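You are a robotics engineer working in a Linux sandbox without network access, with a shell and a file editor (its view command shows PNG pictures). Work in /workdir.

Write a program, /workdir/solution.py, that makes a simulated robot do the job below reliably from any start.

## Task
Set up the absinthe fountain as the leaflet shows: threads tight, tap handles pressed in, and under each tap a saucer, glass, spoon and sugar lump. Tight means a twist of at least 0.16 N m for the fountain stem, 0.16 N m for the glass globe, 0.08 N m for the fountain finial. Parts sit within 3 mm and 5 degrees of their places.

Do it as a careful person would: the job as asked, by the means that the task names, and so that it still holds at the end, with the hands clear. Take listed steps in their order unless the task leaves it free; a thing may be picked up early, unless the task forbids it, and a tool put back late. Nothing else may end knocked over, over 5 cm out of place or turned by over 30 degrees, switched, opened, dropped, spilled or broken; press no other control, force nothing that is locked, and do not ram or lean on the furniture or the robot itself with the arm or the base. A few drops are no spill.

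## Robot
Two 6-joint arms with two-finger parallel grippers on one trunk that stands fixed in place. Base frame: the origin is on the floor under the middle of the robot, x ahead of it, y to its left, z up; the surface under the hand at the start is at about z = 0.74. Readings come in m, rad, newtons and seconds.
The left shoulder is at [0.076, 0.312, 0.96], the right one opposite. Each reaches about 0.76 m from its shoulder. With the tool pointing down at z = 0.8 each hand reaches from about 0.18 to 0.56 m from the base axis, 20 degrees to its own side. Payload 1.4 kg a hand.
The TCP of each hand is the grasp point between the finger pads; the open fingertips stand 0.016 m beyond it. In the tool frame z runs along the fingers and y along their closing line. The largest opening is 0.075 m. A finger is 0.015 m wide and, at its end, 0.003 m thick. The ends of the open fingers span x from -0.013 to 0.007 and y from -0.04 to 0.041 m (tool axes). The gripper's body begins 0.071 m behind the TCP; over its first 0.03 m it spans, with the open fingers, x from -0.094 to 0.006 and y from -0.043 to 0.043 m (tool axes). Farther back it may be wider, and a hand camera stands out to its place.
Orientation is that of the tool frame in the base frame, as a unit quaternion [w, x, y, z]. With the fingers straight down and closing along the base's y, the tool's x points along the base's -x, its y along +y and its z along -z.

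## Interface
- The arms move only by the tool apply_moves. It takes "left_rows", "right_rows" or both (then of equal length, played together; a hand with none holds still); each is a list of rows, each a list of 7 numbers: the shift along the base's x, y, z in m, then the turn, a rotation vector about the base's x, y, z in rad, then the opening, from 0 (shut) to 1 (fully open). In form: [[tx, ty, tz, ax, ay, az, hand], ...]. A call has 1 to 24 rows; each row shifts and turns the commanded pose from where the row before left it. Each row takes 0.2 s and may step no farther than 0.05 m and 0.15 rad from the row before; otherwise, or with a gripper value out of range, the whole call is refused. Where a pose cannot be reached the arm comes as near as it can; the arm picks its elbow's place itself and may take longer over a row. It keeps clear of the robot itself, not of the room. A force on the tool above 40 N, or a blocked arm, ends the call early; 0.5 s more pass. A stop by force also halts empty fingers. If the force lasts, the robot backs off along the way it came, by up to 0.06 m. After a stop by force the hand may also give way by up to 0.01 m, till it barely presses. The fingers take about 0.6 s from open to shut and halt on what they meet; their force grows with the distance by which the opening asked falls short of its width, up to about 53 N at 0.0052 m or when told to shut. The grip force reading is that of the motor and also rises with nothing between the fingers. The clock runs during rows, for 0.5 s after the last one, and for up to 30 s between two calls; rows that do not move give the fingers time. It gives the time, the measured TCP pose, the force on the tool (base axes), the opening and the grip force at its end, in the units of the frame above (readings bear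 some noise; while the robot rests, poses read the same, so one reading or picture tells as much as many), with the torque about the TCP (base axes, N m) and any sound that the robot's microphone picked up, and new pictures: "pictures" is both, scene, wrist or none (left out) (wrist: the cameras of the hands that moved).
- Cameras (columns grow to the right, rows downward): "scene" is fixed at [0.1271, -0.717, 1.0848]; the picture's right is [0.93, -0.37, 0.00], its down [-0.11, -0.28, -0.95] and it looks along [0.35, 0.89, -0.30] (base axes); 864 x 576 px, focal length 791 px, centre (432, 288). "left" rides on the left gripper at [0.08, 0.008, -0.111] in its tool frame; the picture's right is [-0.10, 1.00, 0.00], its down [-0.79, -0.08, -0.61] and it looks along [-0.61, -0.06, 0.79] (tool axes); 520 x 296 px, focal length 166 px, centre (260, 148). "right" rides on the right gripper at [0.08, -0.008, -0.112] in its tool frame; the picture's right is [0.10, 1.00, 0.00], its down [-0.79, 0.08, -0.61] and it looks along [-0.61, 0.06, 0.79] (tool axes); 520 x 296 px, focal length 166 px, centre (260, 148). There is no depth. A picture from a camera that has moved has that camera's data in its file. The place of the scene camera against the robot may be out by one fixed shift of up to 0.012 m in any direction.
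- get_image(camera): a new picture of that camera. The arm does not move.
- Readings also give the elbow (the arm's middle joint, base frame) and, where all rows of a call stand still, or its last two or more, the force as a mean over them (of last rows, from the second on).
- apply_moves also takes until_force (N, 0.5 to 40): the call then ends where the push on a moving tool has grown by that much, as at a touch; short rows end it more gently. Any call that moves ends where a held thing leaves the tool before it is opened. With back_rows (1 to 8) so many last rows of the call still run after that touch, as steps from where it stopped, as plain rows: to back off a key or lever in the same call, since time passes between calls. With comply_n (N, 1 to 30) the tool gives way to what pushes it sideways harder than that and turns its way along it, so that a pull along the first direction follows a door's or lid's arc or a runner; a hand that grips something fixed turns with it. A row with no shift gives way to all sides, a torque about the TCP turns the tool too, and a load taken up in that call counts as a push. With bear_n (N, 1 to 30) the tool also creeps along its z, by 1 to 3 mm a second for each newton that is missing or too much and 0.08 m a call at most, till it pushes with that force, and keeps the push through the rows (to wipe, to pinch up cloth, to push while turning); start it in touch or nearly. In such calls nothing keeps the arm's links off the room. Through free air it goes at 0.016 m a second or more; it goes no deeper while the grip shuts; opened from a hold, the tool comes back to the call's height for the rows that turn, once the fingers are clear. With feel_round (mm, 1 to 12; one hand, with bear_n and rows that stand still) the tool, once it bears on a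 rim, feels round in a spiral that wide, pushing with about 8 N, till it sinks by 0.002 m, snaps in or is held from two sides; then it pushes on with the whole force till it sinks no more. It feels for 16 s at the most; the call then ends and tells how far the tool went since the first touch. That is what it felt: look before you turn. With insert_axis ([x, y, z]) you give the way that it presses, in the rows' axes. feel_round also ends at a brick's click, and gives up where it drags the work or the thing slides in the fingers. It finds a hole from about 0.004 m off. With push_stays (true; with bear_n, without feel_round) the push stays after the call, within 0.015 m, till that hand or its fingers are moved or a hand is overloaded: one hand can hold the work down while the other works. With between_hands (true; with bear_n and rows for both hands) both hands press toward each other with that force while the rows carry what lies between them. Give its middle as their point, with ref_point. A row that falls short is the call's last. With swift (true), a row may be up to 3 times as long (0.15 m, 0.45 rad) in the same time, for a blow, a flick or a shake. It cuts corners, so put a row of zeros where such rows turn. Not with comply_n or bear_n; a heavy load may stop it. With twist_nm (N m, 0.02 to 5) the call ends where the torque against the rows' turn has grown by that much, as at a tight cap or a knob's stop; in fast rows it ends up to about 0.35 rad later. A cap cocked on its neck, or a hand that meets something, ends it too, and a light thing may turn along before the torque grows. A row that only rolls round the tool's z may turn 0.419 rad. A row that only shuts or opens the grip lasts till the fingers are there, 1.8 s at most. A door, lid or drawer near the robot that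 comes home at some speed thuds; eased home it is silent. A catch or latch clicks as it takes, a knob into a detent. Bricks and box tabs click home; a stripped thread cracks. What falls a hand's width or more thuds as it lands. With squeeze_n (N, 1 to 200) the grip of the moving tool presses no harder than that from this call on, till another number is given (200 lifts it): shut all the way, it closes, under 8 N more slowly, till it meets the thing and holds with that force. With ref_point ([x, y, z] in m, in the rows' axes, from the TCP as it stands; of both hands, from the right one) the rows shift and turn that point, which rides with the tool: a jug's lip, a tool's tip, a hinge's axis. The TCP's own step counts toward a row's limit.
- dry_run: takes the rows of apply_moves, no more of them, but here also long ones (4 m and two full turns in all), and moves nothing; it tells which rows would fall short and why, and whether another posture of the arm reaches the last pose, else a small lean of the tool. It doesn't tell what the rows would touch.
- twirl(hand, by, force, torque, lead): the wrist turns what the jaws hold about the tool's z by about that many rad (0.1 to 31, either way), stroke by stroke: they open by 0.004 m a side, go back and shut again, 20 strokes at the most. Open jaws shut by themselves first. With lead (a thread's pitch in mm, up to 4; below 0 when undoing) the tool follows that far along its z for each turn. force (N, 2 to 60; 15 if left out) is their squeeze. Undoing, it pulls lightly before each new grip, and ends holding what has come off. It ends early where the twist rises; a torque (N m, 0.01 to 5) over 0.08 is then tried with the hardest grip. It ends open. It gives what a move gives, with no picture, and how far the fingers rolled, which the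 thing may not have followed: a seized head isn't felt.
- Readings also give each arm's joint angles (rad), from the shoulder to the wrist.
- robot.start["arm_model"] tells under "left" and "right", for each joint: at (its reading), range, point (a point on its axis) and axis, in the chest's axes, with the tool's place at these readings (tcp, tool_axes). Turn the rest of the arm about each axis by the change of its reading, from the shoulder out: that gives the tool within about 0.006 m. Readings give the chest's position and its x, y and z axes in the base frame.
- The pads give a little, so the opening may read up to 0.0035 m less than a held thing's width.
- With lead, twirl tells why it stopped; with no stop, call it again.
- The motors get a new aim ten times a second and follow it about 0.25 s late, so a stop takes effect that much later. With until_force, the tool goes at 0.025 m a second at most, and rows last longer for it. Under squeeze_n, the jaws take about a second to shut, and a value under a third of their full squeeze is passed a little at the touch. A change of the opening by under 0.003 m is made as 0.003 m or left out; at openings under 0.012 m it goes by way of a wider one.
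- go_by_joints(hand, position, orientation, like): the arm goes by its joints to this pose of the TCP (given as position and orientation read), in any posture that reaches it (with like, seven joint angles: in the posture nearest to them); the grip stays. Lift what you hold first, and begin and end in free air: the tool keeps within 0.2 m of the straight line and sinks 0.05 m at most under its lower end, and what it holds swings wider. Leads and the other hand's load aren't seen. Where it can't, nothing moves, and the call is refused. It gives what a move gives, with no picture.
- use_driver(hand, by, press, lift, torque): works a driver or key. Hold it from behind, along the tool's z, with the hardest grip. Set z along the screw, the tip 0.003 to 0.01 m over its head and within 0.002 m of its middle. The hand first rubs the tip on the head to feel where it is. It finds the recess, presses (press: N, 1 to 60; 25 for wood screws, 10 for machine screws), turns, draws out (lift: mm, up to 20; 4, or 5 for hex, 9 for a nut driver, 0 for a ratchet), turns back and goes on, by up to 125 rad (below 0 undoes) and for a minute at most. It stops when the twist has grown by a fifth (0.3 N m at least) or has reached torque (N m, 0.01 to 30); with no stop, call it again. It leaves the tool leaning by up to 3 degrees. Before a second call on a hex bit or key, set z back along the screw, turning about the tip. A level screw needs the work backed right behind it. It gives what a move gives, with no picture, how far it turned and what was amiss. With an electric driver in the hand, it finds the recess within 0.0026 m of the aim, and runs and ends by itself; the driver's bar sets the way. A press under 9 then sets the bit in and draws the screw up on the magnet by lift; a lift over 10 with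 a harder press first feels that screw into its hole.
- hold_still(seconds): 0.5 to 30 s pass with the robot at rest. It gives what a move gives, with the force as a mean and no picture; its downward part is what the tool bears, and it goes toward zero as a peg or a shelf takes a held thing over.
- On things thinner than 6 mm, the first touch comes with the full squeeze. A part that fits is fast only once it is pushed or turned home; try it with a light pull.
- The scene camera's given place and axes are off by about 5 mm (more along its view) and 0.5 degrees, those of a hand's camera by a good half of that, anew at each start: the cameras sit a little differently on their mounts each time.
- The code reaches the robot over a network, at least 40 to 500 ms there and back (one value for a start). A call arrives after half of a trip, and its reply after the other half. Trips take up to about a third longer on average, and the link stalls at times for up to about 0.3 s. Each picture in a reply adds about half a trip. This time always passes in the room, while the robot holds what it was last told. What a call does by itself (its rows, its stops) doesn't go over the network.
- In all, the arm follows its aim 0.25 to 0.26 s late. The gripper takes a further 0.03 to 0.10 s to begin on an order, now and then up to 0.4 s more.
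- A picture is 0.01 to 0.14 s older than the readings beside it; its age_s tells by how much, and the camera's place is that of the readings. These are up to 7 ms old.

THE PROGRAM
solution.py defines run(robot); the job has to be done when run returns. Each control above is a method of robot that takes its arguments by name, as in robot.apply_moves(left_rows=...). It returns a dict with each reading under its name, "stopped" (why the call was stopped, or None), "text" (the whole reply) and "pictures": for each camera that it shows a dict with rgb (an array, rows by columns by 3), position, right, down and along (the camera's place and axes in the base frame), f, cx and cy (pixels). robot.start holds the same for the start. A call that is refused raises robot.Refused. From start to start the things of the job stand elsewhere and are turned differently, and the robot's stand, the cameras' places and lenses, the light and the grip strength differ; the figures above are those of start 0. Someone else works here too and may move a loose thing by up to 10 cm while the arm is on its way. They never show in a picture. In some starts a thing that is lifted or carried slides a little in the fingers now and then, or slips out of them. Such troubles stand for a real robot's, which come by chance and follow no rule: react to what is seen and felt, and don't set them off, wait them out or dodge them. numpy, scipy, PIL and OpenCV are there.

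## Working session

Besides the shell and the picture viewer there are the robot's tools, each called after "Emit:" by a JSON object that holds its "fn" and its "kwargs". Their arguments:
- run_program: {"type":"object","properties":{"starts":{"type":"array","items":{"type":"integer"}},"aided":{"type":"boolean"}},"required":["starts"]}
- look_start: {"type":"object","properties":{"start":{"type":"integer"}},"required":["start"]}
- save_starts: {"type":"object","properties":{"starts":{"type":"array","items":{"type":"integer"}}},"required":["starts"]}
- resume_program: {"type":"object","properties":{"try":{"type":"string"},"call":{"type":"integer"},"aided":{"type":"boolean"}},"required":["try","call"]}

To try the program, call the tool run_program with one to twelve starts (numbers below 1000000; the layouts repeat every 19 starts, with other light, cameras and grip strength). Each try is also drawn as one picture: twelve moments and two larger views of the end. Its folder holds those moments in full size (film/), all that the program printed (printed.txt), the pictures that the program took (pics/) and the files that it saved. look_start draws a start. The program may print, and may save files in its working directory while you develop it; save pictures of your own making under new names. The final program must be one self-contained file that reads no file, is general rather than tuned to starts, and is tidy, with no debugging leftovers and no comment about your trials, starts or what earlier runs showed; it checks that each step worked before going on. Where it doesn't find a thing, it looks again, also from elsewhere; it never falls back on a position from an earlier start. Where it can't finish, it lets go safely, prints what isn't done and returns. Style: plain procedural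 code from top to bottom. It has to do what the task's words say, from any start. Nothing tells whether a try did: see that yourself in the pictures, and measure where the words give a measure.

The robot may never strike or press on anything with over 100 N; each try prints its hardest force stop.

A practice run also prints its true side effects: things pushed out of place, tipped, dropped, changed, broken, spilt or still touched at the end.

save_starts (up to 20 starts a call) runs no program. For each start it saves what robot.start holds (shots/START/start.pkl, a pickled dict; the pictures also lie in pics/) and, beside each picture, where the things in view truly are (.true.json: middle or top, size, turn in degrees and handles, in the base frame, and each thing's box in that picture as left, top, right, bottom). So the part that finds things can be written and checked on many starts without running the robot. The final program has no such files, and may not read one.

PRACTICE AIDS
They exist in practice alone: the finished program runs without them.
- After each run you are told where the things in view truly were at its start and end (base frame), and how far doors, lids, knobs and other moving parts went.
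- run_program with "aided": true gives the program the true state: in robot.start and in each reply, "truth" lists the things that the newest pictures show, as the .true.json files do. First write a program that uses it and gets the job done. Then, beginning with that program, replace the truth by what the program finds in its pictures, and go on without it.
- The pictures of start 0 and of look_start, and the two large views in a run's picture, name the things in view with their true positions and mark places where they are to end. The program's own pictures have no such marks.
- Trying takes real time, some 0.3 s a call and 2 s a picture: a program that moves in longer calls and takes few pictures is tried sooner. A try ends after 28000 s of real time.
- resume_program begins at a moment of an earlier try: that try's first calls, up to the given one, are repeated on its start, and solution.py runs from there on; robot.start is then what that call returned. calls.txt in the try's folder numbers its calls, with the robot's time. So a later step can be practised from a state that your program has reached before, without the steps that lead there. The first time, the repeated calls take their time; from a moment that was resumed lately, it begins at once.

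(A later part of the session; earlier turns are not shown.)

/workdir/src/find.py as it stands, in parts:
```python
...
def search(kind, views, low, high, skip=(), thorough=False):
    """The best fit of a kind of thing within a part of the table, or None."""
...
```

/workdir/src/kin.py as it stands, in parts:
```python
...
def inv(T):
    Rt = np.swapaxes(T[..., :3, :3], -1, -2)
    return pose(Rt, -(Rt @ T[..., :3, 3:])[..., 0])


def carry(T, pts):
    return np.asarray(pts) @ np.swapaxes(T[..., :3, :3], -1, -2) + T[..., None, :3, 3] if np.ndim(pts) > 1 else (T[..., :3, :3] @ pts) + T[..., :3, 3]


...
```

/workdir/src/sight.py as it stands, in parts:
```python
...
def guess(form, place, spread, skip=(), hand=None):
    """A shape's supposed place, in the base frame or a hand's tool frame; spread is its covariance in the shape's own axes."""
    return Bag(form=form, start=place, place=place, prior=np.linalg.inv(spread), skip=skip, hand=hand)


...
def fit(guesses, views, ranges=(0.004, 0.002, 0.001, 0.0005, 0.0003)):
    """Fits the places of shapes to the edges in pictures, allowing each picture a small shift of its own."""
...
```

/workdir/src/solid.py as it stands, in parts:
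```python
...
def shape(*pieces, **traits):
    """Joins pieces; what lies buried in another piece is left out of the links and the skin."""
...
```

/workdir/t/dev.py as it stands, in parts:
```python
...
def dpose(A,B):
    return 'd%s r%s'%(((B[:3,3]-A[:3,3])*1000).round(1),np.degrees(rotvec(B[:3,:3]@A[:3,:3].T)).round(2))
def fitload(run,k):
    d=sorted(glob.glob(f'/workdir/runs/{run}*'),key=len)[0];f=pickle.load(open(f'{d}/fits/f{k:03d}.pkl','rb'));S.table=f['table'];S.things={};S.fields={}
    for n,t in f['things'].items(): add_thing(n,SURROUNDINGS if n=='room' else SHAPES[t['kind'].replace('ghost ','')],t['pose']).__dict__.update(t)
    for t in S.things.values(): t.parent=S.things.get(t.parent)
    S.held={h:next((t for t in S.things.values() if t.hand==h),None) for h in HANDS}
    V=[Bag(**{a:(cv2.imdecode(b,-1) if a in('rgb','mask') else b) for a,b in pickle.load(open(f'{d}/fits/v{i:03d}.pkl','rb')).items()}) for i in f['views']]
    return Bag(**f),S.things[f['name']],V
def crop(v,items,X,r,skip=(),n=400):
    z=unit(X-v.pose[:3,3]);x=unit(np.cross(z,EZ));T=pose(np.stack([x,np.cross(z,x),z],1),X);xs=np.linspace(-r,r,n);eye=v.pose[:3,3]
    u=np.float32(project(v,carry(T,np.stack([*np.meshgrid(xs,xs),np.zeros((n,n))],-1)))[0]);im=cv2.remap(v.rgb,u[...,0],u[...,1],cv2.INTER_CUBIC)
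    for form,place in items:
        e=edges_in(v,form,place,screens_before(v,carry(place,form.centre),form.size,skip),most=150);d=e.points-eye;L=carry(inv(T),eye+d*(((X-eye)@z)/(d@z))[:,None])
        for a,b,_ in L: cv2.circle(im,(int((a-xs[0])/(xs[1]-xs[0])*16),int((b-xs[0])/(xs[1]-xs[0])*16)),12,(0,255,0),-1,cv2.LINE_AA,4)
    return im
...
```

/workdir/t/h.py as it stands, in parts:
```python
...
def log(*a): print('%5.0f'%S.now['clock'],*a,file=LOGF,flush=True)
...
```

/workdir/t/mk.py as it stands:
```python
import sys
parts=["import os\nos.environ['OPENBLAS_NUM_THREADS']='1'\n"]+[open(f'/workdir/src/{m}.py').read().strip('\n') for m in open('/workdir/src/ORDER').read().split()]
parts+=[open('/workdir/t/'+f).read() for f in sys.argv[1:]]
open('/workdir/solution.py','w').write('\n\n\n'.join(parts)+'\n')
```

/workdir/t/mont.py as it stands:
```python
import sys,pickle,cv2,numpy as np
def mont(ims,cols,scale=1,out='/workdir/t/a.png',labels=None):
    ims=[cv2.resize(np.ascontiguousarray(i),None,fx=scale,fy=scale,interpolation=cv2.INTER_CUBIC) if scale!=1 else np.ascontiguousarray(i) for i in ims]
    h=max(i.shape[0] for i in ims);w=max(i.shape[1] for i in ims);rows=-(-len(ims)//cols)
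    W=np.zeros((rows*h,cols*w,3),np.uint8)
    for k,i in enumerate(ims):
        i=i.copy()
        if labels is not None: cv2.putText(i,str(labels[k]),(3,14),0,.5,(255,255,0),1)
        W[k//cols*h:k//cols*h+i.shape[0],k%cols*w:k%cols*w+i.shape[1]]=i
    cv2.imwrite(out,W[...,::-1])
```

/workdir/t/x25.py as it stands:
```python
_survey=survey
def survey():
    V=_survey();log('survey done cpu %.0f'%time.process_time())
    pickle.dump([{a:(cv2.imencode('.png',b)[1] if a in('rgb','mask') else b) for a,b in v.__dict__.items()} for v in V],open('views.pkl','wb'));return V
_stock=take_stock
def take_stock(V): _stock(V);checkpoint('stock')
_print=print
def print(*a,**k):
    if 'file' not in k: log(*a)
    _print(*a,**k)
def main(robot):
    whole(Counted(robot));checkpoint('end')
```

```bash
cd /workdir; (python3 t/f2.py "range(0,10)" > t/o1.txt 2>&1 &) ; python3 t/f2.py "range(10,19)" > t/o2.txt 2>&1; sleep 45; cat t/o1.txt t/o2.txt | grep -v heights | cut -c1-130
```

```text
start 0 38s 77 84 59 57 81 72 69 33 94 80 87 74 37 62 55 50 50 49 44 34 34 40 59 54
start 1 40s 73 51 60 55 75 59 55 34 89 72 74 71 34 46 40 35 50 48 36 35 32 33 48 47
   globe        sup0.37 p0.04 sc0.37 err 6  5.8s [ 149. -306.   72.]
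   glass 1      sup0.36 p0.50 sc0.36 err 4  3.5s [ 92. 449.  63.]
   glass 2      sup0.32 p0.50 sc0.32 err 4  2.2s [ 99. 548.  65.]
   sugar 2      sup0.36 p0.81 sc0.47 err 31  0.7s [ -92. -490.   11.]
start 2 39s 77 78 54 54 88 67 67 42 82 75 77 53 35 62 56 43 50 44 31 31 30 39 58 52
   stem         sup0.38 p0.90 sc0.54 err 5  2.4s [125. 264.  17.]
   glass 2      sup0.30 p0.50 sc0.30 err 4  2.3s [160. 338.  65.]
start 3 41s 71 72 56 53 83 63 61 26 85 70 84 43 36 57 43 42 48 48 37 27 24 38 55 45
start 4 38s 78 73 63 62 84 71 65 39 94 79 83 46 38 57 54 27 51 51 42 39 35 43 60 56
start 5 39s 67 78 54 53 75 62 59 32 83 69 74 42 35 53 45 41 49 49 35 32 28 40 55 48
   glass 1      sup0.33 p0.50 sc0.33 err 5  2.1s [116. 499.  64.]
start 6 40s 69 74 50 49 81 62 58 31 82 70 68 52 34 49 39 38 45 44 35 26 20 35 53 47
start 7 40s 76 55 61 57 87 65 69 39 87 79 86 43 37 35 46 42 46 44 37 32 30 41 57 53
start 8 36s 80 64 63 61 81 63 66 39 96 79 82 58 37 51 46 43 50 48 34 34 30 38 55 56
   stem         sup0.46 p0.78 sc0.59 err 4  2.2s [158. 249.  18.]
start 10 34s 81 32 60 60 86 69 69 41 94 81 85 49 37 67 49 43 50 49 31 40 38 38 55 49
   stem         sup0.39 p0.78 sc0.49 err 4  2.3s [135. 252.  20.]
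start 11 43s 75 40 65 63 76 71 62 33 90 73 81 68 37 56 50 44 52 52 43 38 36 39 57 48
start 12 40s 78 82 57 56 77 69 70 34 85 74 76 70 36 63 45 42 51 49 34 37 34 39 55 53
start 13 40s 78 81 59 56 85 67 62 41 93 82 87 69 37 59 50 45 49 49 39 40 35 40 58 57
start 14 37s 78 73 60 47 78 63 62 43 81 67 76 46 36 46 39 37 47 47 34 35 32 36 51 50
start 15 39s 77 85 59 58 80 62 60 40 91 78 74 49 35 53 47 42 49 44 31 36 31 37 53 50
   globe        sup0.32 p0.31 sc0.32 err 5  7.1s [ 161. -379.   60.]
start 16 38s 79 37 67 62 79 69 65 36 94 80 86 65 38 30 55 50 53 52 37 39 39 43 62 58
start 17 37s 80 83 64 63 83 72 73 39 95 80 89 43 36 62 40 40 52 51 36 38 35 42 60 55
start 18 38s 78 77 62 60 86 68 67 43 94 79 82 61 36 61 43 40 48 45 42 38 34 42 57 55
```

```bash
cd /workdir; tail -2 t/o1.txt | cut -c1-130; python3 t/mk.py h.py x25.py; python3 -c "import ast;ast.parse(open('solution.py').read())"
```

```text
start 9 38s 79 90 55 55 80 69 70 36 91 74 77 48 36 53 51 45 50 50 37 40 35 38 57 50
   heights [pli 0.0 lea 2.8 sau 0.3 sau -0.5 hol -0.1 rac -0.1 lid 0.3 dis -0.5 gla 0.9 gla 1.6 gua 0.9] plinth tilt [-0.11  0.04]
```

Emit:
{"fn": "run_program", "kwargs": {"starts": [19,20,22,24,26,32], "aided": true}}

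```text
start 19: the program ran to its end; ended at 3697 s after 2355 calls; force stops 0; side effects: none; picture: runs/039_start19/film.png
truly, at the start (base frame, m): marble plinth middle [0.481, 0.239, 0.756], turned -88.0 degrees; tap bar middle [0.37, 0.23, 0.777], turned -90.0 degrees; rubber washer middle [0.358, 0.446, 0.757], turned -112.0 degrees; ice guard middle [0.486, -0.133, 0.796], turned -138.0 degrees; fountain lid middle [0.501, -0.024, 0.758], turned -90.0 degrees; bistro saucer middle [0.39, 0.774, 0.75], turned 50.0 degrees; absinthe glass middle [0.652, 0.642, 0.802], turned 125.0 degrees; absinthe spoon middle [0.481, 0.603, 0.753], turned -168.0 degrees; sugar lump middle [0.381, -0.181, 0.752], turned -136.0 degrees; bistro saucer middle [0.534, 0.718, 0.75], turned -86.0 degrees; absinthe glass middle [0.668, 0.755, 0.802], turned 88.0 degrees; absinthe spoon middle [0.498, 0.525, 0.753], turned -168.0 degrees; sugar lump middle [0.363, -0.21, 0.752], turned -106.0 degrees; fountain stem middle [0.629, 0.508, 0.759], turned 24.0 degrees; glass globe middle [0.631, -0.15, 0.797], turned 84.0 degrees; fountain finial middle [0.313, 0.112, 0.751], turned 42.0 degrees
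truly, at the end (base frame, m): marble plinth middle [0.461, 0.248, 0.756], turned -95.0 degrees; tap bar middle [0.461, 0.248, 0.975], turned -95.0 degrees; rubber washer middle [0.462, 0.248, 0.99], turned -162.0 degrees; bistro saucer middle [0.471, 0.367, 0.765], turned -50.0 degrees; absinthe glass middle [0.448, 0.13, 0.822], turned 75.0 degrees; absinthe spoon middle [0.438, 0.369, 0.886], turned 175.0 degrees; sugar lump middle [0.468, 0.365, 0.895], turned -96.0 degrees; bistro saucer middle [0.45, 0.13, 0.765], turned -161.0 degrees; absinthe glass middle [0.469, 0.366, 0.822], turned 27.0 degrees; absinthe spoon middle [0.416, 0.134, 0.886], turned 175.0 degrees; sugar lump middle [0.448, 0.131, 0.895], turned -5.0 degrees; fountain stem middle [0.461, 0.248, 0.88], turned 169.0 degrees; glass globe middle [0.461, 0.248, 1.061], turned 109.0 degrees; tap handle middle [0.453, 0.162, 0.996], turned 85.0 degrees; service coupe middle [0.4, -0.55, 0.799], turned -90.0 degrees; washer holder middle [0.358, 0.446, 0.751], turned -112.0 degrees
Stopped: no grip is within reach.
Not done: glass 2.

start 20: the program ran to its end; ended at 1773 s after 1097 calls; force stops 0; side effects: none; picture: runs/039_start20/film.png
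truly, at the start (base frame, m): marble plinth middle [0.492, 0.233, 0.756], turned -90.0 degrees; tap bar middle [0.341, 0.214, 0.777], turned -90.0 degrees; rubber washer middle [0.346, 0.426, 0.757], turned -81.0 degrees; ice guard middle [0.595, -0.063, 0.796], turned 95.0 degrees; fountain lid middle [0.482, -0.031, 0.758], turned -32.0 degrees; bistro saucer middle [0.348, 0.733, 0.75], turned 97.0 degrees; absinthe glass middle [0.642, 0.68, 0.802], turned 104.0 degrees; absinthe spoon middle [0.471, 0.603, 0.753], turned 177.0 degrees; sugar lump middle [0.459, -0.26, 0.752], turned -135.0 degrees; bistro saucer middle [0.499, 0.732, 0.75], turned 138.0 degrees; absinthe glass middle [0.655, 0.778, 0.802], turned -13.0 degrees; absinthe spoon middle [0.468, 0.523, 0.753], turned 177.0 degrees; sugar lump middle [0.442, -0.29, 0.752], turned -105.0 degrees; fountain stem middle [0.649, 0.481, 0.76], turned -57.0 degrees; glass globe middle [0.7, -0.074, 0.81], turned -86.0 degrees; fountain finial middle [0.419, -0.176, 0.751], turned -164.0 degrees
truly, at the end (base frame, m): marble plinth middle [0.487, 0.236, 0.756], turned -92.0 degrees; tap bar middle [0.487, 0.235, 0.975], turned -113.0 degrees; ice guard middle [0.595, -0.063, 0.796], turned 95.0 degrees; fountain lid middle [0.482, -0.031, 0.758], turned -32.0 degrees; bistro saucer middle [0.348, 0.733, 0.75], turned 97.0 degrees; absinthe glass middle [0.642, 0.68, 0.802], turned 104.0 degrees; absinthe spoon middle [0.471, 0.603, 0.753], turned 177.0 degrees; sugar lump middle [0.459, -0.26, 0.752], turned -135.0 degrees; bistro saucer middle [0.499, 0.732, 0.75], turned 138.0 degrees; absinthe glass middle [0.655, 0.778, 0.802], turned -13.0 degrees; absinthe spoon middle [0.468, 0.523, 0.753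], turned 177.0 degrees; sugar lump middle [0.442, -0.29, 0.752], turned -105.0 degrees; fountain stem middle [0.487, 0.236, 0.88], turned -178.0 degrees; glass globe middle [0.487, 0.236, 1.061], turned -72.0 degrees; fountain finial middle [0.419, -0.176, 0.751], turned -164.0 degrees; tap handle middle [0.548, -0.158, 0.748], turned -171.0 degrees
Stopped: the handle 1 cannot be found.
Not done: handle 1, handle 2, guard, finial, lid, saucer 1, saucer 2, glass 1, glass 2, spoon 1, spoon 2, sugar 1, sugar 2.

start 22: the program ran to its end; ended at 3921 s after 2249 calls; force stops 0; side effects: none; picture: runs/039_start22/film.png
truly, at the start (base frame, m): marble plinth middle [0.444, 0.275, 0.756], turned -93.0 degrees; tap bar middle [0.307, 0.257, 0.777], turned -102.0 degrees; rubber washer middle [0.306, 0.457, 0.757], turned -79.0 degrees; ice guard middle [0.455, -0.071, 0.796], turned 166.0 degrees; fountain lid middle [0.538, -0.276, 0.758], turned -125.0 degrees; bistro saucer middle [0.341, 0.729, 0.75], turned 118.0 degrees; absinthe glass middle [0.629, 0.566, 0.802], turned 93.0 degrees; absinthe spoon middle [0.494, 0.593, 0.753], turned 169.0 degrees; sugar lump middle [0.374, -0.245, 0.752], turned -130.0 degrees; bistro saucer middle [0.49, 0.728, 0.75], turned -174.0 degrees; absinthe glass middle [0.608, 0.681, 0.802], turned 0.0 degrees; absinthe spoon middle [0.479, 0.514, 0.753], turned 169.0 degrees; sugar lump middle [0.359, -0.276, 0.752], turned -100.0 degrees; fountain stem middle [0.685, 0.487, 0.86], turned -84.0 degrees; glass globe middle [0.624, -0.062, 0.81], turned -96.0 degrees; fountain finial middle [0.304, 0.069, 0.751], turned 120.0 degrees
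truly, at the end (base frame, m): marble plinth middle [0.444, 0.276, 0.756], turned -93.0 degrees; tap bar middle [0.444, 0.275, 0.975], turned -92.0 degrees; rubber washer middle [0.445, 0.275, 0.99], turned -111.0 degrees; fountain lid middle [0.445, 0.276, 1.142], turned -127.0 degrees; bistro saucer middle [0.438, 0.158, 0.765], turned 39.0 degrees; absinthe glass middle [0.449, 0.395, 0.822], turned 86.0 degrees; absinthe spoon middle [0.405, 0.159, 0.886], turned 177.0 degrees; sugar lump middle [0.45, 0.395, 0.895], turned 86.0 degrees; bistro saucer middle [0.45, 0.395, 0.765], turned 141.0 degrees; absinthe glass middle [0.437, 0.158, 0.822], turned -54.0 degrees; absinthe spoon middle [0.42, 0.395, 0.886], turned 178.0 degrees; sugar lump middle [0.436, 0.158, 0.895], turned -93.0 degrees; fountain stem middle [0.444, 0.276, 0.88], turned -58.0 degrees; glass globe middle [0.444, 0.276, 1.061], turned -73.0 degrees; fountain finial middle [0.445, 0.276, 1.168], turned 118.0 degrees; tap handle middle [0.441, 0.189, 0.996], turned 85.0 degrees
The fountain is set up.

start 24: the program ran to its end; ended at 3592 s after 2332 calls; force stops 0; side effects: none; picture: runs/039_start24/film.png
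truly, at the start (base frame, m): marble plinth middle [0.481, 0.224, 0.756], turned -90.0 degrees; tap bar middle [0.351, 0.246, 0.777], turned -85.0 degrees; rubber washer middle [0.35, 0.442, 0.757], turned -110.0 degrees; ice guard middle [0.468, -0.293, 0.796], turned 174.0 degrees; fountain lid middle [0.493, -0.024, 0.758], turned -107.0 degrees; bistro saucer middle [0.417, 0.741, 0.75], turned -84.0 degrees; absinthe glass middle [0.665, 0.591, 0.802], turned 6.0 degrees; absinthe spoon middle [0.526, 0.564, 0.753], turned 178.0 degrees; sugar lump middle [0.474, -0.186, 0.752], turned -92.0 degrees; bistro saucer middle [0.547, 0.713, 0.75], turned -97.0 degrees; absinthe glass middle [0.67, 0.727, 0.802], turned 0.0 degrees; absinthe spoon middle [0.523, 0.484, 0.753], turned 178.0 degrees; sugar lump middle [0.482, -0.219, 0.752], turned -62.0 degrees; fountain stem middle [0.718, 0.498, 0.86], turned -155.0 degrees; glass globe middle [0.679, -0.152, 0.797], turned 169.0 degrees; fountain finial middle [0.545, -0.116, 0.751], turned -4.0 degrees
truly, at the end (base frame, m): marble plinth middle [0.481, 0.224, 0.756], turned -90.0 degrees; tap bar middle [0.482, 0.225, 0.975], turned -89.0 degrees; fountain lid middle [0.48, 0.224, 1.142], turned -122.0 degrees; bistro saucer middle [0.482, 0.343, 0.765], turned -163.0 degrees; absinthe glass middle [0.481, 0.344, 0.822], turned -16.0 degrees; absinthe spoon middle [0.448, 0.343, 0.886], turned 180.0 degrees; sugar lump middle [0.481, 0.344, 0.895], turned 0.0 degrees; bistro saucer middle [0.479, 0.106, 0.765], turned -114.0 degrees; absinthe glass middle [0.478, 0.107, 0.822], turned -54.0 degrees; absinthe spoon middle [0.445, 0.107, 0.886], turned 179.0 degrees; sugar lump middle [0.519, -0.132,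 0.748], turned 45.0 degrees; fountain stem middle [0.481, 0.224, 0.88], turned -147.0 degrees; glass globe middle [0.481, 0.224, 1.061], turned -143.0 degrees; fountain finial middle [0.48, 0.224, 1.168], turned -91.0 degrees; tap handle middle [0.481, 0.311, 0.996], turned 89.0 degrees; service coupe middle [0.4, -0.55, 0.799], turned -90.0 degrees
Stopped: no grip is within reach.
Not done: glass 1, spoon 2, sugar 1.

start 26: the program ran to its end; ended at 3034 s after 2093 calls; force stops 1, the hardest at 40 N; side effects: none; picture: runs/039_start26/film.png
truly, at the start (base frame, m): marble plinth middle [0.377, 0.149, 0.756], turned -89.0 degrees; tap bar middle [0.269, 0.203, 0.777], turned -88.0 degrees; rubber washer middle [0.281, 0.442, 0.757], turned -88.0 degrees; ice guard middle [0.379, -0.206, 0.796], turned 140.0 degrees; fountain lid middle [0.403, -0.087, 0.758], turned -84.0 degrees; bistro saucer middle [0.298, 0.659, 0.75], turned 92.0 degrees; absinthe glass middle [0.596, 0.569, 0.802], turned -106.0 degrees; absinthe spoon middle [0.411, 0.517, 0.753], turned 179.0 degrees; sugar lump middle [0.272, -0.257, 0.752], turned -116.0 degrees; bistro saucer middle [0.444, 0.69, 0.75], turned -81.0 degrees; absinthe glass middle [0.584, 0.676, 0.802], turned -91.0 degrees; absinthe spoon middle [0.409, 0.437, 0.753], turned 179.0 degrees; sugar lump middle [0.266, -0.29, 0.752], turned -86.0 degrees; fountain stem middle [0.619, 0.447, 0.86], turned -122.0 degrees; glass globe middle [0.525, -0.212, 0.797], turned 170.0 degrees; fountain finial middle [0.627, -0.338, 0.751], turned -2.0 degrees
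truly, at the end (base frame, m): marble plinth middle [0.377, 0.149, 0.756], turned -89.0 degrees; fountain lid middle [0.376, 0.149, 1.142], turned -166.0 degrees; bistro saucer middle [0.38, 0.032, 0.765], turned 3.0 degrees; absinthe glass middle [0.591, 0.57, 0.802], turned -110.0 degrees; absinthe spoon middle [0.411, 0.517, 0.753], turned 179.0 degrees; sugar lump middle [0.272, -0.257, 0.752], turned -116.0 degrees; bistro saucer middle [0.374, 0.266, 0.765], turned -145.0 degrees; absinthe glass middle [0.585, 0.673, 0.802], turned -92.0 degrees; absinthe spoon middle [0.409, 0.437, 0.753], turned 179.0 degrees; sugar lump middle [0.266, -0.29, 0.752], turned -86.0 degrees; fountain stem middle [0.377, 0.149, 0.88], turned -156.0 degrees; glass globe middle [0.377, 0.149, 1.061], turned -130.0 degrees; fountain finial middle [0.376, 0.149, 1.168], turned -157.0 degrees; spoon rest middle [0.407, 0.477, 0.746], turned -1.0 degrees; service coupe middle [0.3, -0.6, 0.799], turned -90.0 degrees; lemon service bottle middle [0.425, -0.6, 0.825], turned -110.0 degrees
me()>700 or LOST[0]>LOST[1]: raise RuntimeError('cpu')
                                                   ^^^^^^^^^^^^^^^^^^^^^^^^^
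RuntimeError: cpu

start 32: the program ran to its end; ended at 3275 s after 2002 calls; force stops 0; side effects: none; picture: runs/039_start32/film.png
truly, at the start (base frame, m): marble plinth middle [0.388, 0.259, 0.756], turned -88.0 degrees; tap bar middle [0.262, 0.285, 0.777], turned -97.0 degrees; rubber washer middle [0.281, 0.514, 0.757], turned -80.0 degrees; ice guard middle [0.575, -0.282, 0.796], turned -77.0 degrees; fountain lid middle [0.349, 0.025, 0.758], turned 175.0 degrees; bistro saucer middle [0.298, 0.745, 0.75], turned -8.0 degrees; absinthe glass middle [0.566, 0.553, 0.802], turned -144.0 degrees; absinthe spoon middle [0.406, 0.583, 0.753], turned 178.0 degrees; sugar lump middle [0.275, -0.237, 0.752], turned -103.0 degrees; bistro saucer middle [0.445, 0.726, 0.75], turned -82.0 degrees; absinthe glass middle [0.575, 0.779, 0.802], turned 95.0 degrees; absinthe spoon middle [0.403, 0.504, 0.753], turned 178.0 degrees; sugar lump middle [0.276, -0.271, 0.752], turned -73.0 degrees; fountain stem middle [0.559, 0.695, 0.759], turned 27.0 degrees; glass globe middle [0.502, -0.112, 0.797], turned 62.0 degrees; fountain finial middle [0.413, -0.25, 0.751], turned 154.0 degrees
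truly, at the end (base frame, m): marble plinth middle [0.388, 0.258, 0.756], turned -89.0 degrees; tap bar middle [0.388, 0.258, 0.975], turned -91.0 degrees; fountain lid middle [0.388, 0.258, 1.142], turned 177.0 degrees; bistro saucer middle [0.391, 0.14, 0.765], turned -77.0 degrees; absinthe glass middle [0.567, 0.556, 0.802], turned -145.0 degrees; absinthe spoon middle [0.406, 0.583, 0.753], turned 178.0 degrees; sugar lump middle [0.275, -0.237, 0.752], turned -103.0 degrees; bistro saucer middle [0.383, 0.377, 0.765], turned -113.0 degrees; absinthe glass middle [0.575, 0.779, 0.802], turned 95.0 degrees; absinthe spoon middle [0.403, 0.504, 0.753], turned 178.0 degrees; sugar lump middle [0.276, -0.271, 0.752], turned -73.0 degrees; fountain stem middle [0.388, 0.258, 0.88], turned -117.0 degrees; glass globe middle [0.388, 0.258, 1.061], turned -174.0 degrees; fountain finial middle [0.388, 0.258, 1.168], turned 46.0 degrees; tap handle middle [0.389, 0.344, 0.996], turned 88.0 degrees; tap handle middle [0.386, 0.172, 0.996], turned 89.0 degrees
me()>700 or LOST[0]>LOST[1]: raise RuntimeError('cpu')
                                                   ^^^^^^^^^^^^^^^^^^^^^^^^^
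RuntimeError: cpu
```

```bash
cd /workdir; cat > t/sum.py <<'E'
import sys,re,glob
for d in sorted(glob.glob(f'/workdir/runs/{sys.argv[1]}*'),key=lambda s:int(s.split('start')[1])):
    out=[];L=open(d+'/log.txt').read().split('\n')
    for l in L:
        m=re.match(r'\s*(\d+) +(.*)',l)
        if not m:
            if 'Error' in l: out.append(l[:60])
            continue
        t,x=m.groups()
        if x.startswith('====='):
            w=x.split()
            if w[1]=='tighten': out.append('T')
            elif w[1]=='aside': out.append('aside')
            else: out.append((w[1][:3]+(w[2] if w[2] in '12' else ''))+('' if w[-1]=='final' else '>'))
        elif x.startswith(('TROUBLE','REVIEW')): out.append('{%s %s%s}'%(t,'R:'*x.startswith('R'),re.sub(r'\bthe ','',x.split(' ',1)[1])[:34]))
        elif 'found' in x and x[0]=='[': out.append('f'+x.split()[2][1:])
        elif x.startswith('#') and re.search('thud|crack|blocked|force|left the tool',x): out.append('<%s %s>'%(t,re.search('thud|crack|blocked|force|left the tool',x).group()))
        elif x.startswith(('Stopped','The fountain','end cpu')): out.append('|'+t+' '+x)
    s=' '.join(out)
    for _ in range(3): s=re.sub(r'(\{\d+ ([^}]*)\}\**) \{\d+ \2\}',r'\1*',s)
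    s=re.sub(r'(<\d+ left the tool> ?)+','<left> ',s)
    print(d.split('/')[-1],s)
E
python3 t/sum.py 039
```

```text
039_start19 ste> ste T bar was glo {780 globe met something over its seat} <815 blocked> T <left> {1123 plinth is not where it was put} f.62 han1> han1 han2> han2 gua {1553 guard sits off its place} gua> gua fin T {1796 a pose is out of right arm's reach} T {1805 lid is not where it was} f.70 T lid sau1 sau2 {2576 saucer 2 was not between fingers} f.59 sau2 gla1 {2697 glass 1 is not where it was} f.34 gla1 gla2 {2893 glass 2 was not between fingers} f.37 gla2 {3037 glass 2 sits off its place} gla2 spo1 spo2 sug1 sug2 {3599 R:glass 2 sits off its place} {3599 no grip is within reach}******* {3599 no grip is within reach}** |3599 Stopped: no grip is within reach. |3697 end cpu 280
039_start20 ste> ste T bar was glo {859 globe did not go in}* T han1 <1339 blocked> <1342 blocked> <1345 thud> {1367 plinth is not where it was put} f.54 {1462 handle 1 is not where it was put} f.10 f.13 f.10 f.14 |1761 Stopped: the handle 1 cannot be found. |1773 end cpu 122
039_start22 ste T bar was glo T han1> han1 {1398 handle 1 sits off its place} han1 han2> han2 gua fin {1753 finial is not where it was} f.51 fin T lid {2383 a pose is out of left arm's reach} lid> lid sau1 sau2 gla1 {2769 glass 1 was not between fingers} f.36 gla1 {2809 glass 1 lies otherwise than was th} gla1 {2862 glass 1 moved in fingers} gla2 {3005 glass 2 moved in fingers} spo1 spo2 sug1 sug2> sug2 {3581 sugar 2 sits off its place} sug2 |3921 The fountain is set up. |3921 end cpu 281
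039_start24 ste T bar was glo {757 globe moved in fingers} {778 globe met something over its seat} T han1 han2> han2 {1366 handle 2 did not go in}* gua <left> {1547 guard slipped out of fingers} f.39 gua fin T lid sau1 sau2 gla1 gla2 {2658 glass 2 was not between fingers} f.40 gla2 {2782 glass 2 sits off its place} gla2 spo1 {2974 spoon 1 sits off its place} spo1 spo2 sug1 sug2> sug2 {3433 R:glass 1 sits off its place} {3519 R:spoon 2 sits off its place} sug1> {3567 no grip is within reach}******* {3567 no grip is within reach}** |3567 Stopped: no grip is within reach. |3592 end cpu 214
039_start26 ste T bar {700 bar did not go in} was glo {859 globe met something over its seat}*** {1013 globe did not go in}* T han1> han1 han2 gua fin {1740 finial was not between fingers} f.57 fin <1779 force> {1794 finial was not between fingers} f.62 fin {1840 finial was not between fingers} f.60 fin {1908 finial was not between fingers} f.58 fin T lid sau1 sau2 gla1 {2799 glass 1 lies otherwise than was th} gla1 {2820 glass 1 was not between fingers} f.27 gla1 {2865 glass 1 was not between fingers} f.23 gla1 {2912 glass 1 was not between fingers} f.24 gla1 {2963 glass 1 lies otherwise than was th} gla1 {2976 glass 1 is not where it was} f.26 gla1 {3034 glass 1 was not between fingers}     if time.process_time()>700 or LOST[0]>LOST[1]: raise Run RuntimeError: cpu RuntimeError: cpu |3034 end cpu 147
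039_start32 ste> ste {236 stem lies otherwise than was thoug} ste <left> {254 stem slipped out of fingers} f.74 ste T bar was glo {850 globe is not where it was} f.31 glo <left> {928 globe slipped out of fingers} f.25 glo {983 globe lies otherwise than was thou} glo {1005 globe was not between fingers} f.27 glo {1201 globe did not go in} T han1 {1729 handle 1 did not go in} han2> han2 gua> gua {2087 guard sits off its place} gua fin {2202 finial is not where it was} f.49 fin T lid sau1 sau2 gla1 {3034 glass 1 lies otherwise than was th} gla1 {3054 glass 1 was not between fingers} f.41 gla1 {3098 glass 1 lies otherwise than was th} gla1 {3116 glass 1 was not between fingers} f.41 gla1 {3170 glass 1 lies otherwise than was th} gla1 {3192 glass 1 was not between fingers} f.32 gla1 {3250 glass 1 lies otherwise than was th} gla1 {3275 glass 1 was not between fingers}     if time.process_time()>700 or LOST[0]>LOST[1]: raise Run RuntimeError: cpu RuntimeError: cpu |3275 end cpu 163
```

```bash
cd /workdir; grep -h -A12 "===== glass" runs/039_start{26,32,22}/log.txt | grep "=====\|shut\|\] place" | cut -c1-150 | head -48
```

```text
 2780 ===== glass 1 left c1.1 at [ 0.   0.  84.8] w63/75 p16/16 to [384.5  25.3 756.8] final
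 2796   [269] place glass 1 d[-4.3 0.9 -0.8] r[0.2 -0.9 -0.3] sup [73] [141]
 2799   [270] place glass 1 d[-1.4 -0.7 0.5] r[0.3 -0.9 -0.2] sup [73 20] [131 251]
 2799 ===== glass 1 left c1.3 at [ 0.   0.  88.1] w64/75 p18/20 to [384.5  25.3 756.8] final
 2802   [271] place glass 1 d[1.9 -2.8 -0.4] r[-0.  0.5 0.6] sup [73] [135]
 2804   [272] place glass 1 d[-0. -0.2 0. ] r[-0.  0.2 0.2] sup [73 22] [135 255]
 2811   [273] place glass 1 d[0.1 0.4 0.1] r[0.1 0.1 0.3] sup [73 23 17] [137 250 266]
 2816   shut, expected 63.7 F[-0.7 -0.4 -0. ] M[0.0, -0.08, -0.01] gap 57.7 grip 37
 2844 ===== glass 1 left c1.2 at [ 0.   0.  84.8] w63/75 p16/17 to [384.5  25.3 756.8] final
 2848   [275] place glass 1 d[-3.7 -1.5 -1.3] r[0. -0.1 -0.1] sup [60] [153]
 2851   [276] place glass 1 d[-1.9 -0.6 0.2] r[0.1 -0.5 -0.2] sup [59 20] [151 254]
 2856   [277] place glass 1 d[-0.8 -0.3 0.6] r[0.3 -1. -0.4] sup [63 26 12] [149 237 245]
 2861   shut, expected 63.4 F[0.7 0.3 0. ] M[0.0, -0.02, 0.02] gap 55.7 grip 37
 2891 ===== glass 1 left c1.2 at [ 0.   0.  84.8] w63/75 p17/16 to [384.5  25.3 756.8] final
 2896   [279] place glass 1 d[-3.5 -2.3 -1. ] r[0.1 -0.1 -0. ] sup [61] [153]
 2899   [280] place glass 1 d[-1. -0.6 -0.1] r[0.2 -0.2 -0. ] sup [63 19] [151 252]
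 2906   [281] place glass 1 d[-0.4 -0.1 0. ] r[0.2 -0.2 -0. ] sup [62 20 16] [148 239 249]
 2908   shut, expected 63.4 F[ 0.5  0.4 -0. ] M[0.0, 0.06, 0.01] gap 57.1 grip 34
 2955 ===== glass 1 left c1.1 at [ 0.   0.  84.8] w63/75 p17/16 to [384.5  25.3 756.8] final
 2960   [283] place glass 1 d[-5.  0.8 -1.8] r[0.2 -1. -0.7] sup [66] [148]
 2963   [284] place glass 1 d[-1.1 -0.6 0.2] r[0.1 -1.1 -1. ] sup [73 19] [145 250]
 2963 ===== glass 1 left c1.6 at [ 0.   0.  84.8] w63/75 p15/16 to [384.5  25.3 756.8] final
 2967   [285] place glass 1 d[0.  3.8 -0.8] r[-0.2 -0. -0.5] sup [60] [155]
 2969   [286] place glass 1 d[-0.7 -0.1 0.3] r[-0.1 -0.4 -0.7] sup [57 23] [158 240]
 2976   [287] place glass 1 d[-0.2 -0.2 0. ] r[-0.1 -0.4 -0.7] sup [56 28 11] [154 237 243]
 3010 ===== glass 1 left c1.2 at [ 0.   0.  84.8] w63/75 p16/16 to [384.5  25.3 756.8] final
 3015   [289] place glass 1 d[-4.1 -0.8 -1.3] r[-0.1 -0.2 -0.3] sup [61] [151]
 3018   [290] place glass 1 d[-1.2 -0.4 -0.2] r[-0. -0.2 -0.2] sup [63 19] [155 251]
 3023   [291] place glass 1 d[-0.2 -0.1 0.2] r[-0. -0.3 -0.4] sup [62 19 12] [154 251 252]
 3030   shut, expected 63.4 F[-0. -0.  0.] M[0.02, -0.05, 0.01] gap 56.8 grip 33
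 3014 ===== glass 1 left c1.5 at [ 0.   0.  84.1] w64/74 p22/23 to [381.2 132.8 755.8] final
 3030   [284] place glass 1 d[-4.5 -3.8 0.5] r[0.2 -0.3 0.1] sup [74] [157]
 3034   [285] place glass 1 d[-2.3 -1.3 1. ] r[-0.3 0.5 -0.2] sup [82 26] [161 257]
 3034 ===== glass 1 left c1.5 at [ 0.   0.  84.1] w64/74 p23/23 to [381.2 132.8 755.8] final
 3038   [286] place glass 1 d[-3.2 4.6 0.9] r[-0.2 0.6 -0.2] sup [74] [149]
 3042   [287] place glass 1 d[-1.2 -0.1 0.4] r[-0.  0.5 -0.3] sup [80 16] [149 254]
 3048   [288] place glass 1 d[-0.1 -0.3 0.2] r[-0.1 0.4 -0.1] sup [73 18 26] [146 254 273]
 3083 ===== glass 1 left c1.4 at [ 0.  0. 85.] w64/75 p21/21 to [381.2 132.8 755.8] final
 3094   [290] place glass 1 d[-6.9 -1.2 0.9] r[-0.2 0.1 0.1] sup [85] [144]
 3098   [291] place glass 1 d[-1.6 -0.6 0.7] r[-0.2 0.3 0.1] sup [92 28] [139 252]
 3098 ===== glass 1 left c1.4 at [ 0.  0. 85.] w64/75 p22/21 to [381.2 132.8 755.8] final
 3102   [292] place glass 1 d[-1.3 -0.8 0.5] r[-0.1 0.1 0. ] sup [88] [140]
 3105   [293] place glass 1 d[-0. -0.3 0.3] r[-0.  0.1 -0. ] sup [84 23] [146 256]
 3110   [294] place glass 1 d[0.6 0.1 0.1] r[-0.1 0.2 -0.1] sup [79 25 24] [143 253 273]
 3112   shut, expected 64.0 F[-0.6 -0.1  0.4] M[0.01, 0.04, 0.03] gap 57.8 grip 36
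 3154 ===== glass 1 left c1.4 at [ 0.  0. 85.] w64/75 p21/21 to [381.2 132.8 755.8] final
 3167   [296] place glass 1 d[-7.4 -0.7 0.9] r[-0.2 0.1 0. ] sup [85] [142]
 3170   [297] place glass 1 d[-1.5 -0.6 0.6] r[-0.2 0.3 -0. ] sup [89 30] [136 251]
```

```bash
cd /workdir; cat > t/r3.py <<'E'
exec(open('t/dev.py').read())
ims=[]
for run,k in eval(sys.argv[1]):
    f,th,V=fitload(run,k)
    a=guess(th.shape,f.start,np.linalg.inv(f.prior),[th.name],f.hand);fit([a],V);print(run,k,f.what,th.name,'then',dpose(f.start,f.place),'now',dpose(f.start,a.place),a.each.round(2))
    for v,F in zip(V,a.frames): P=F@a.place;ims.append(crop(v,[(th.shape,P)],carry(P,th.shape.centre),th.shape.size*1.1,[th.name],300))
mont(ims,6,.8,'t/a.png')
E
python3 t/r3.py "[('039_start26',277),('039_start32',294),('039_start32',297),('039_start22',284)]" 2>&1 | tail -4
```

```text
039_start26 277 place glass 1 then d[-0.8 -0.3  0.6] r[ 0.28 -1.03 -0.37] now d[-0.8 -0.3  0.6] r[ 0.27 -1.   -0.36] [0.63 0.27 0.13]
039_start32 294 place glass 1 then d[0.6 0.1 0.1] r[-0.07  0.21 -0.05] now d[0.6 0.1 0.1] r[-0.07  0.19 -0.03] [0.8  0.26 0.24]
039_start32 297 place glass 1 then d[-1.5 -0.6  0.6] r[-0.16  0.34 -0.03] now d[-1.5 -0.6  0.6] r[-0.16  0.34 -0.03] [0.9 0.3]
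039_start22 284 hold glass 2 then d[ 0.2  0.2 -0.5] r[-0.06  0.54  0.13] now d[ 0.2  0.2 -0.6] r[-0.06  0.58  0.14] [0.44 0.19]
```

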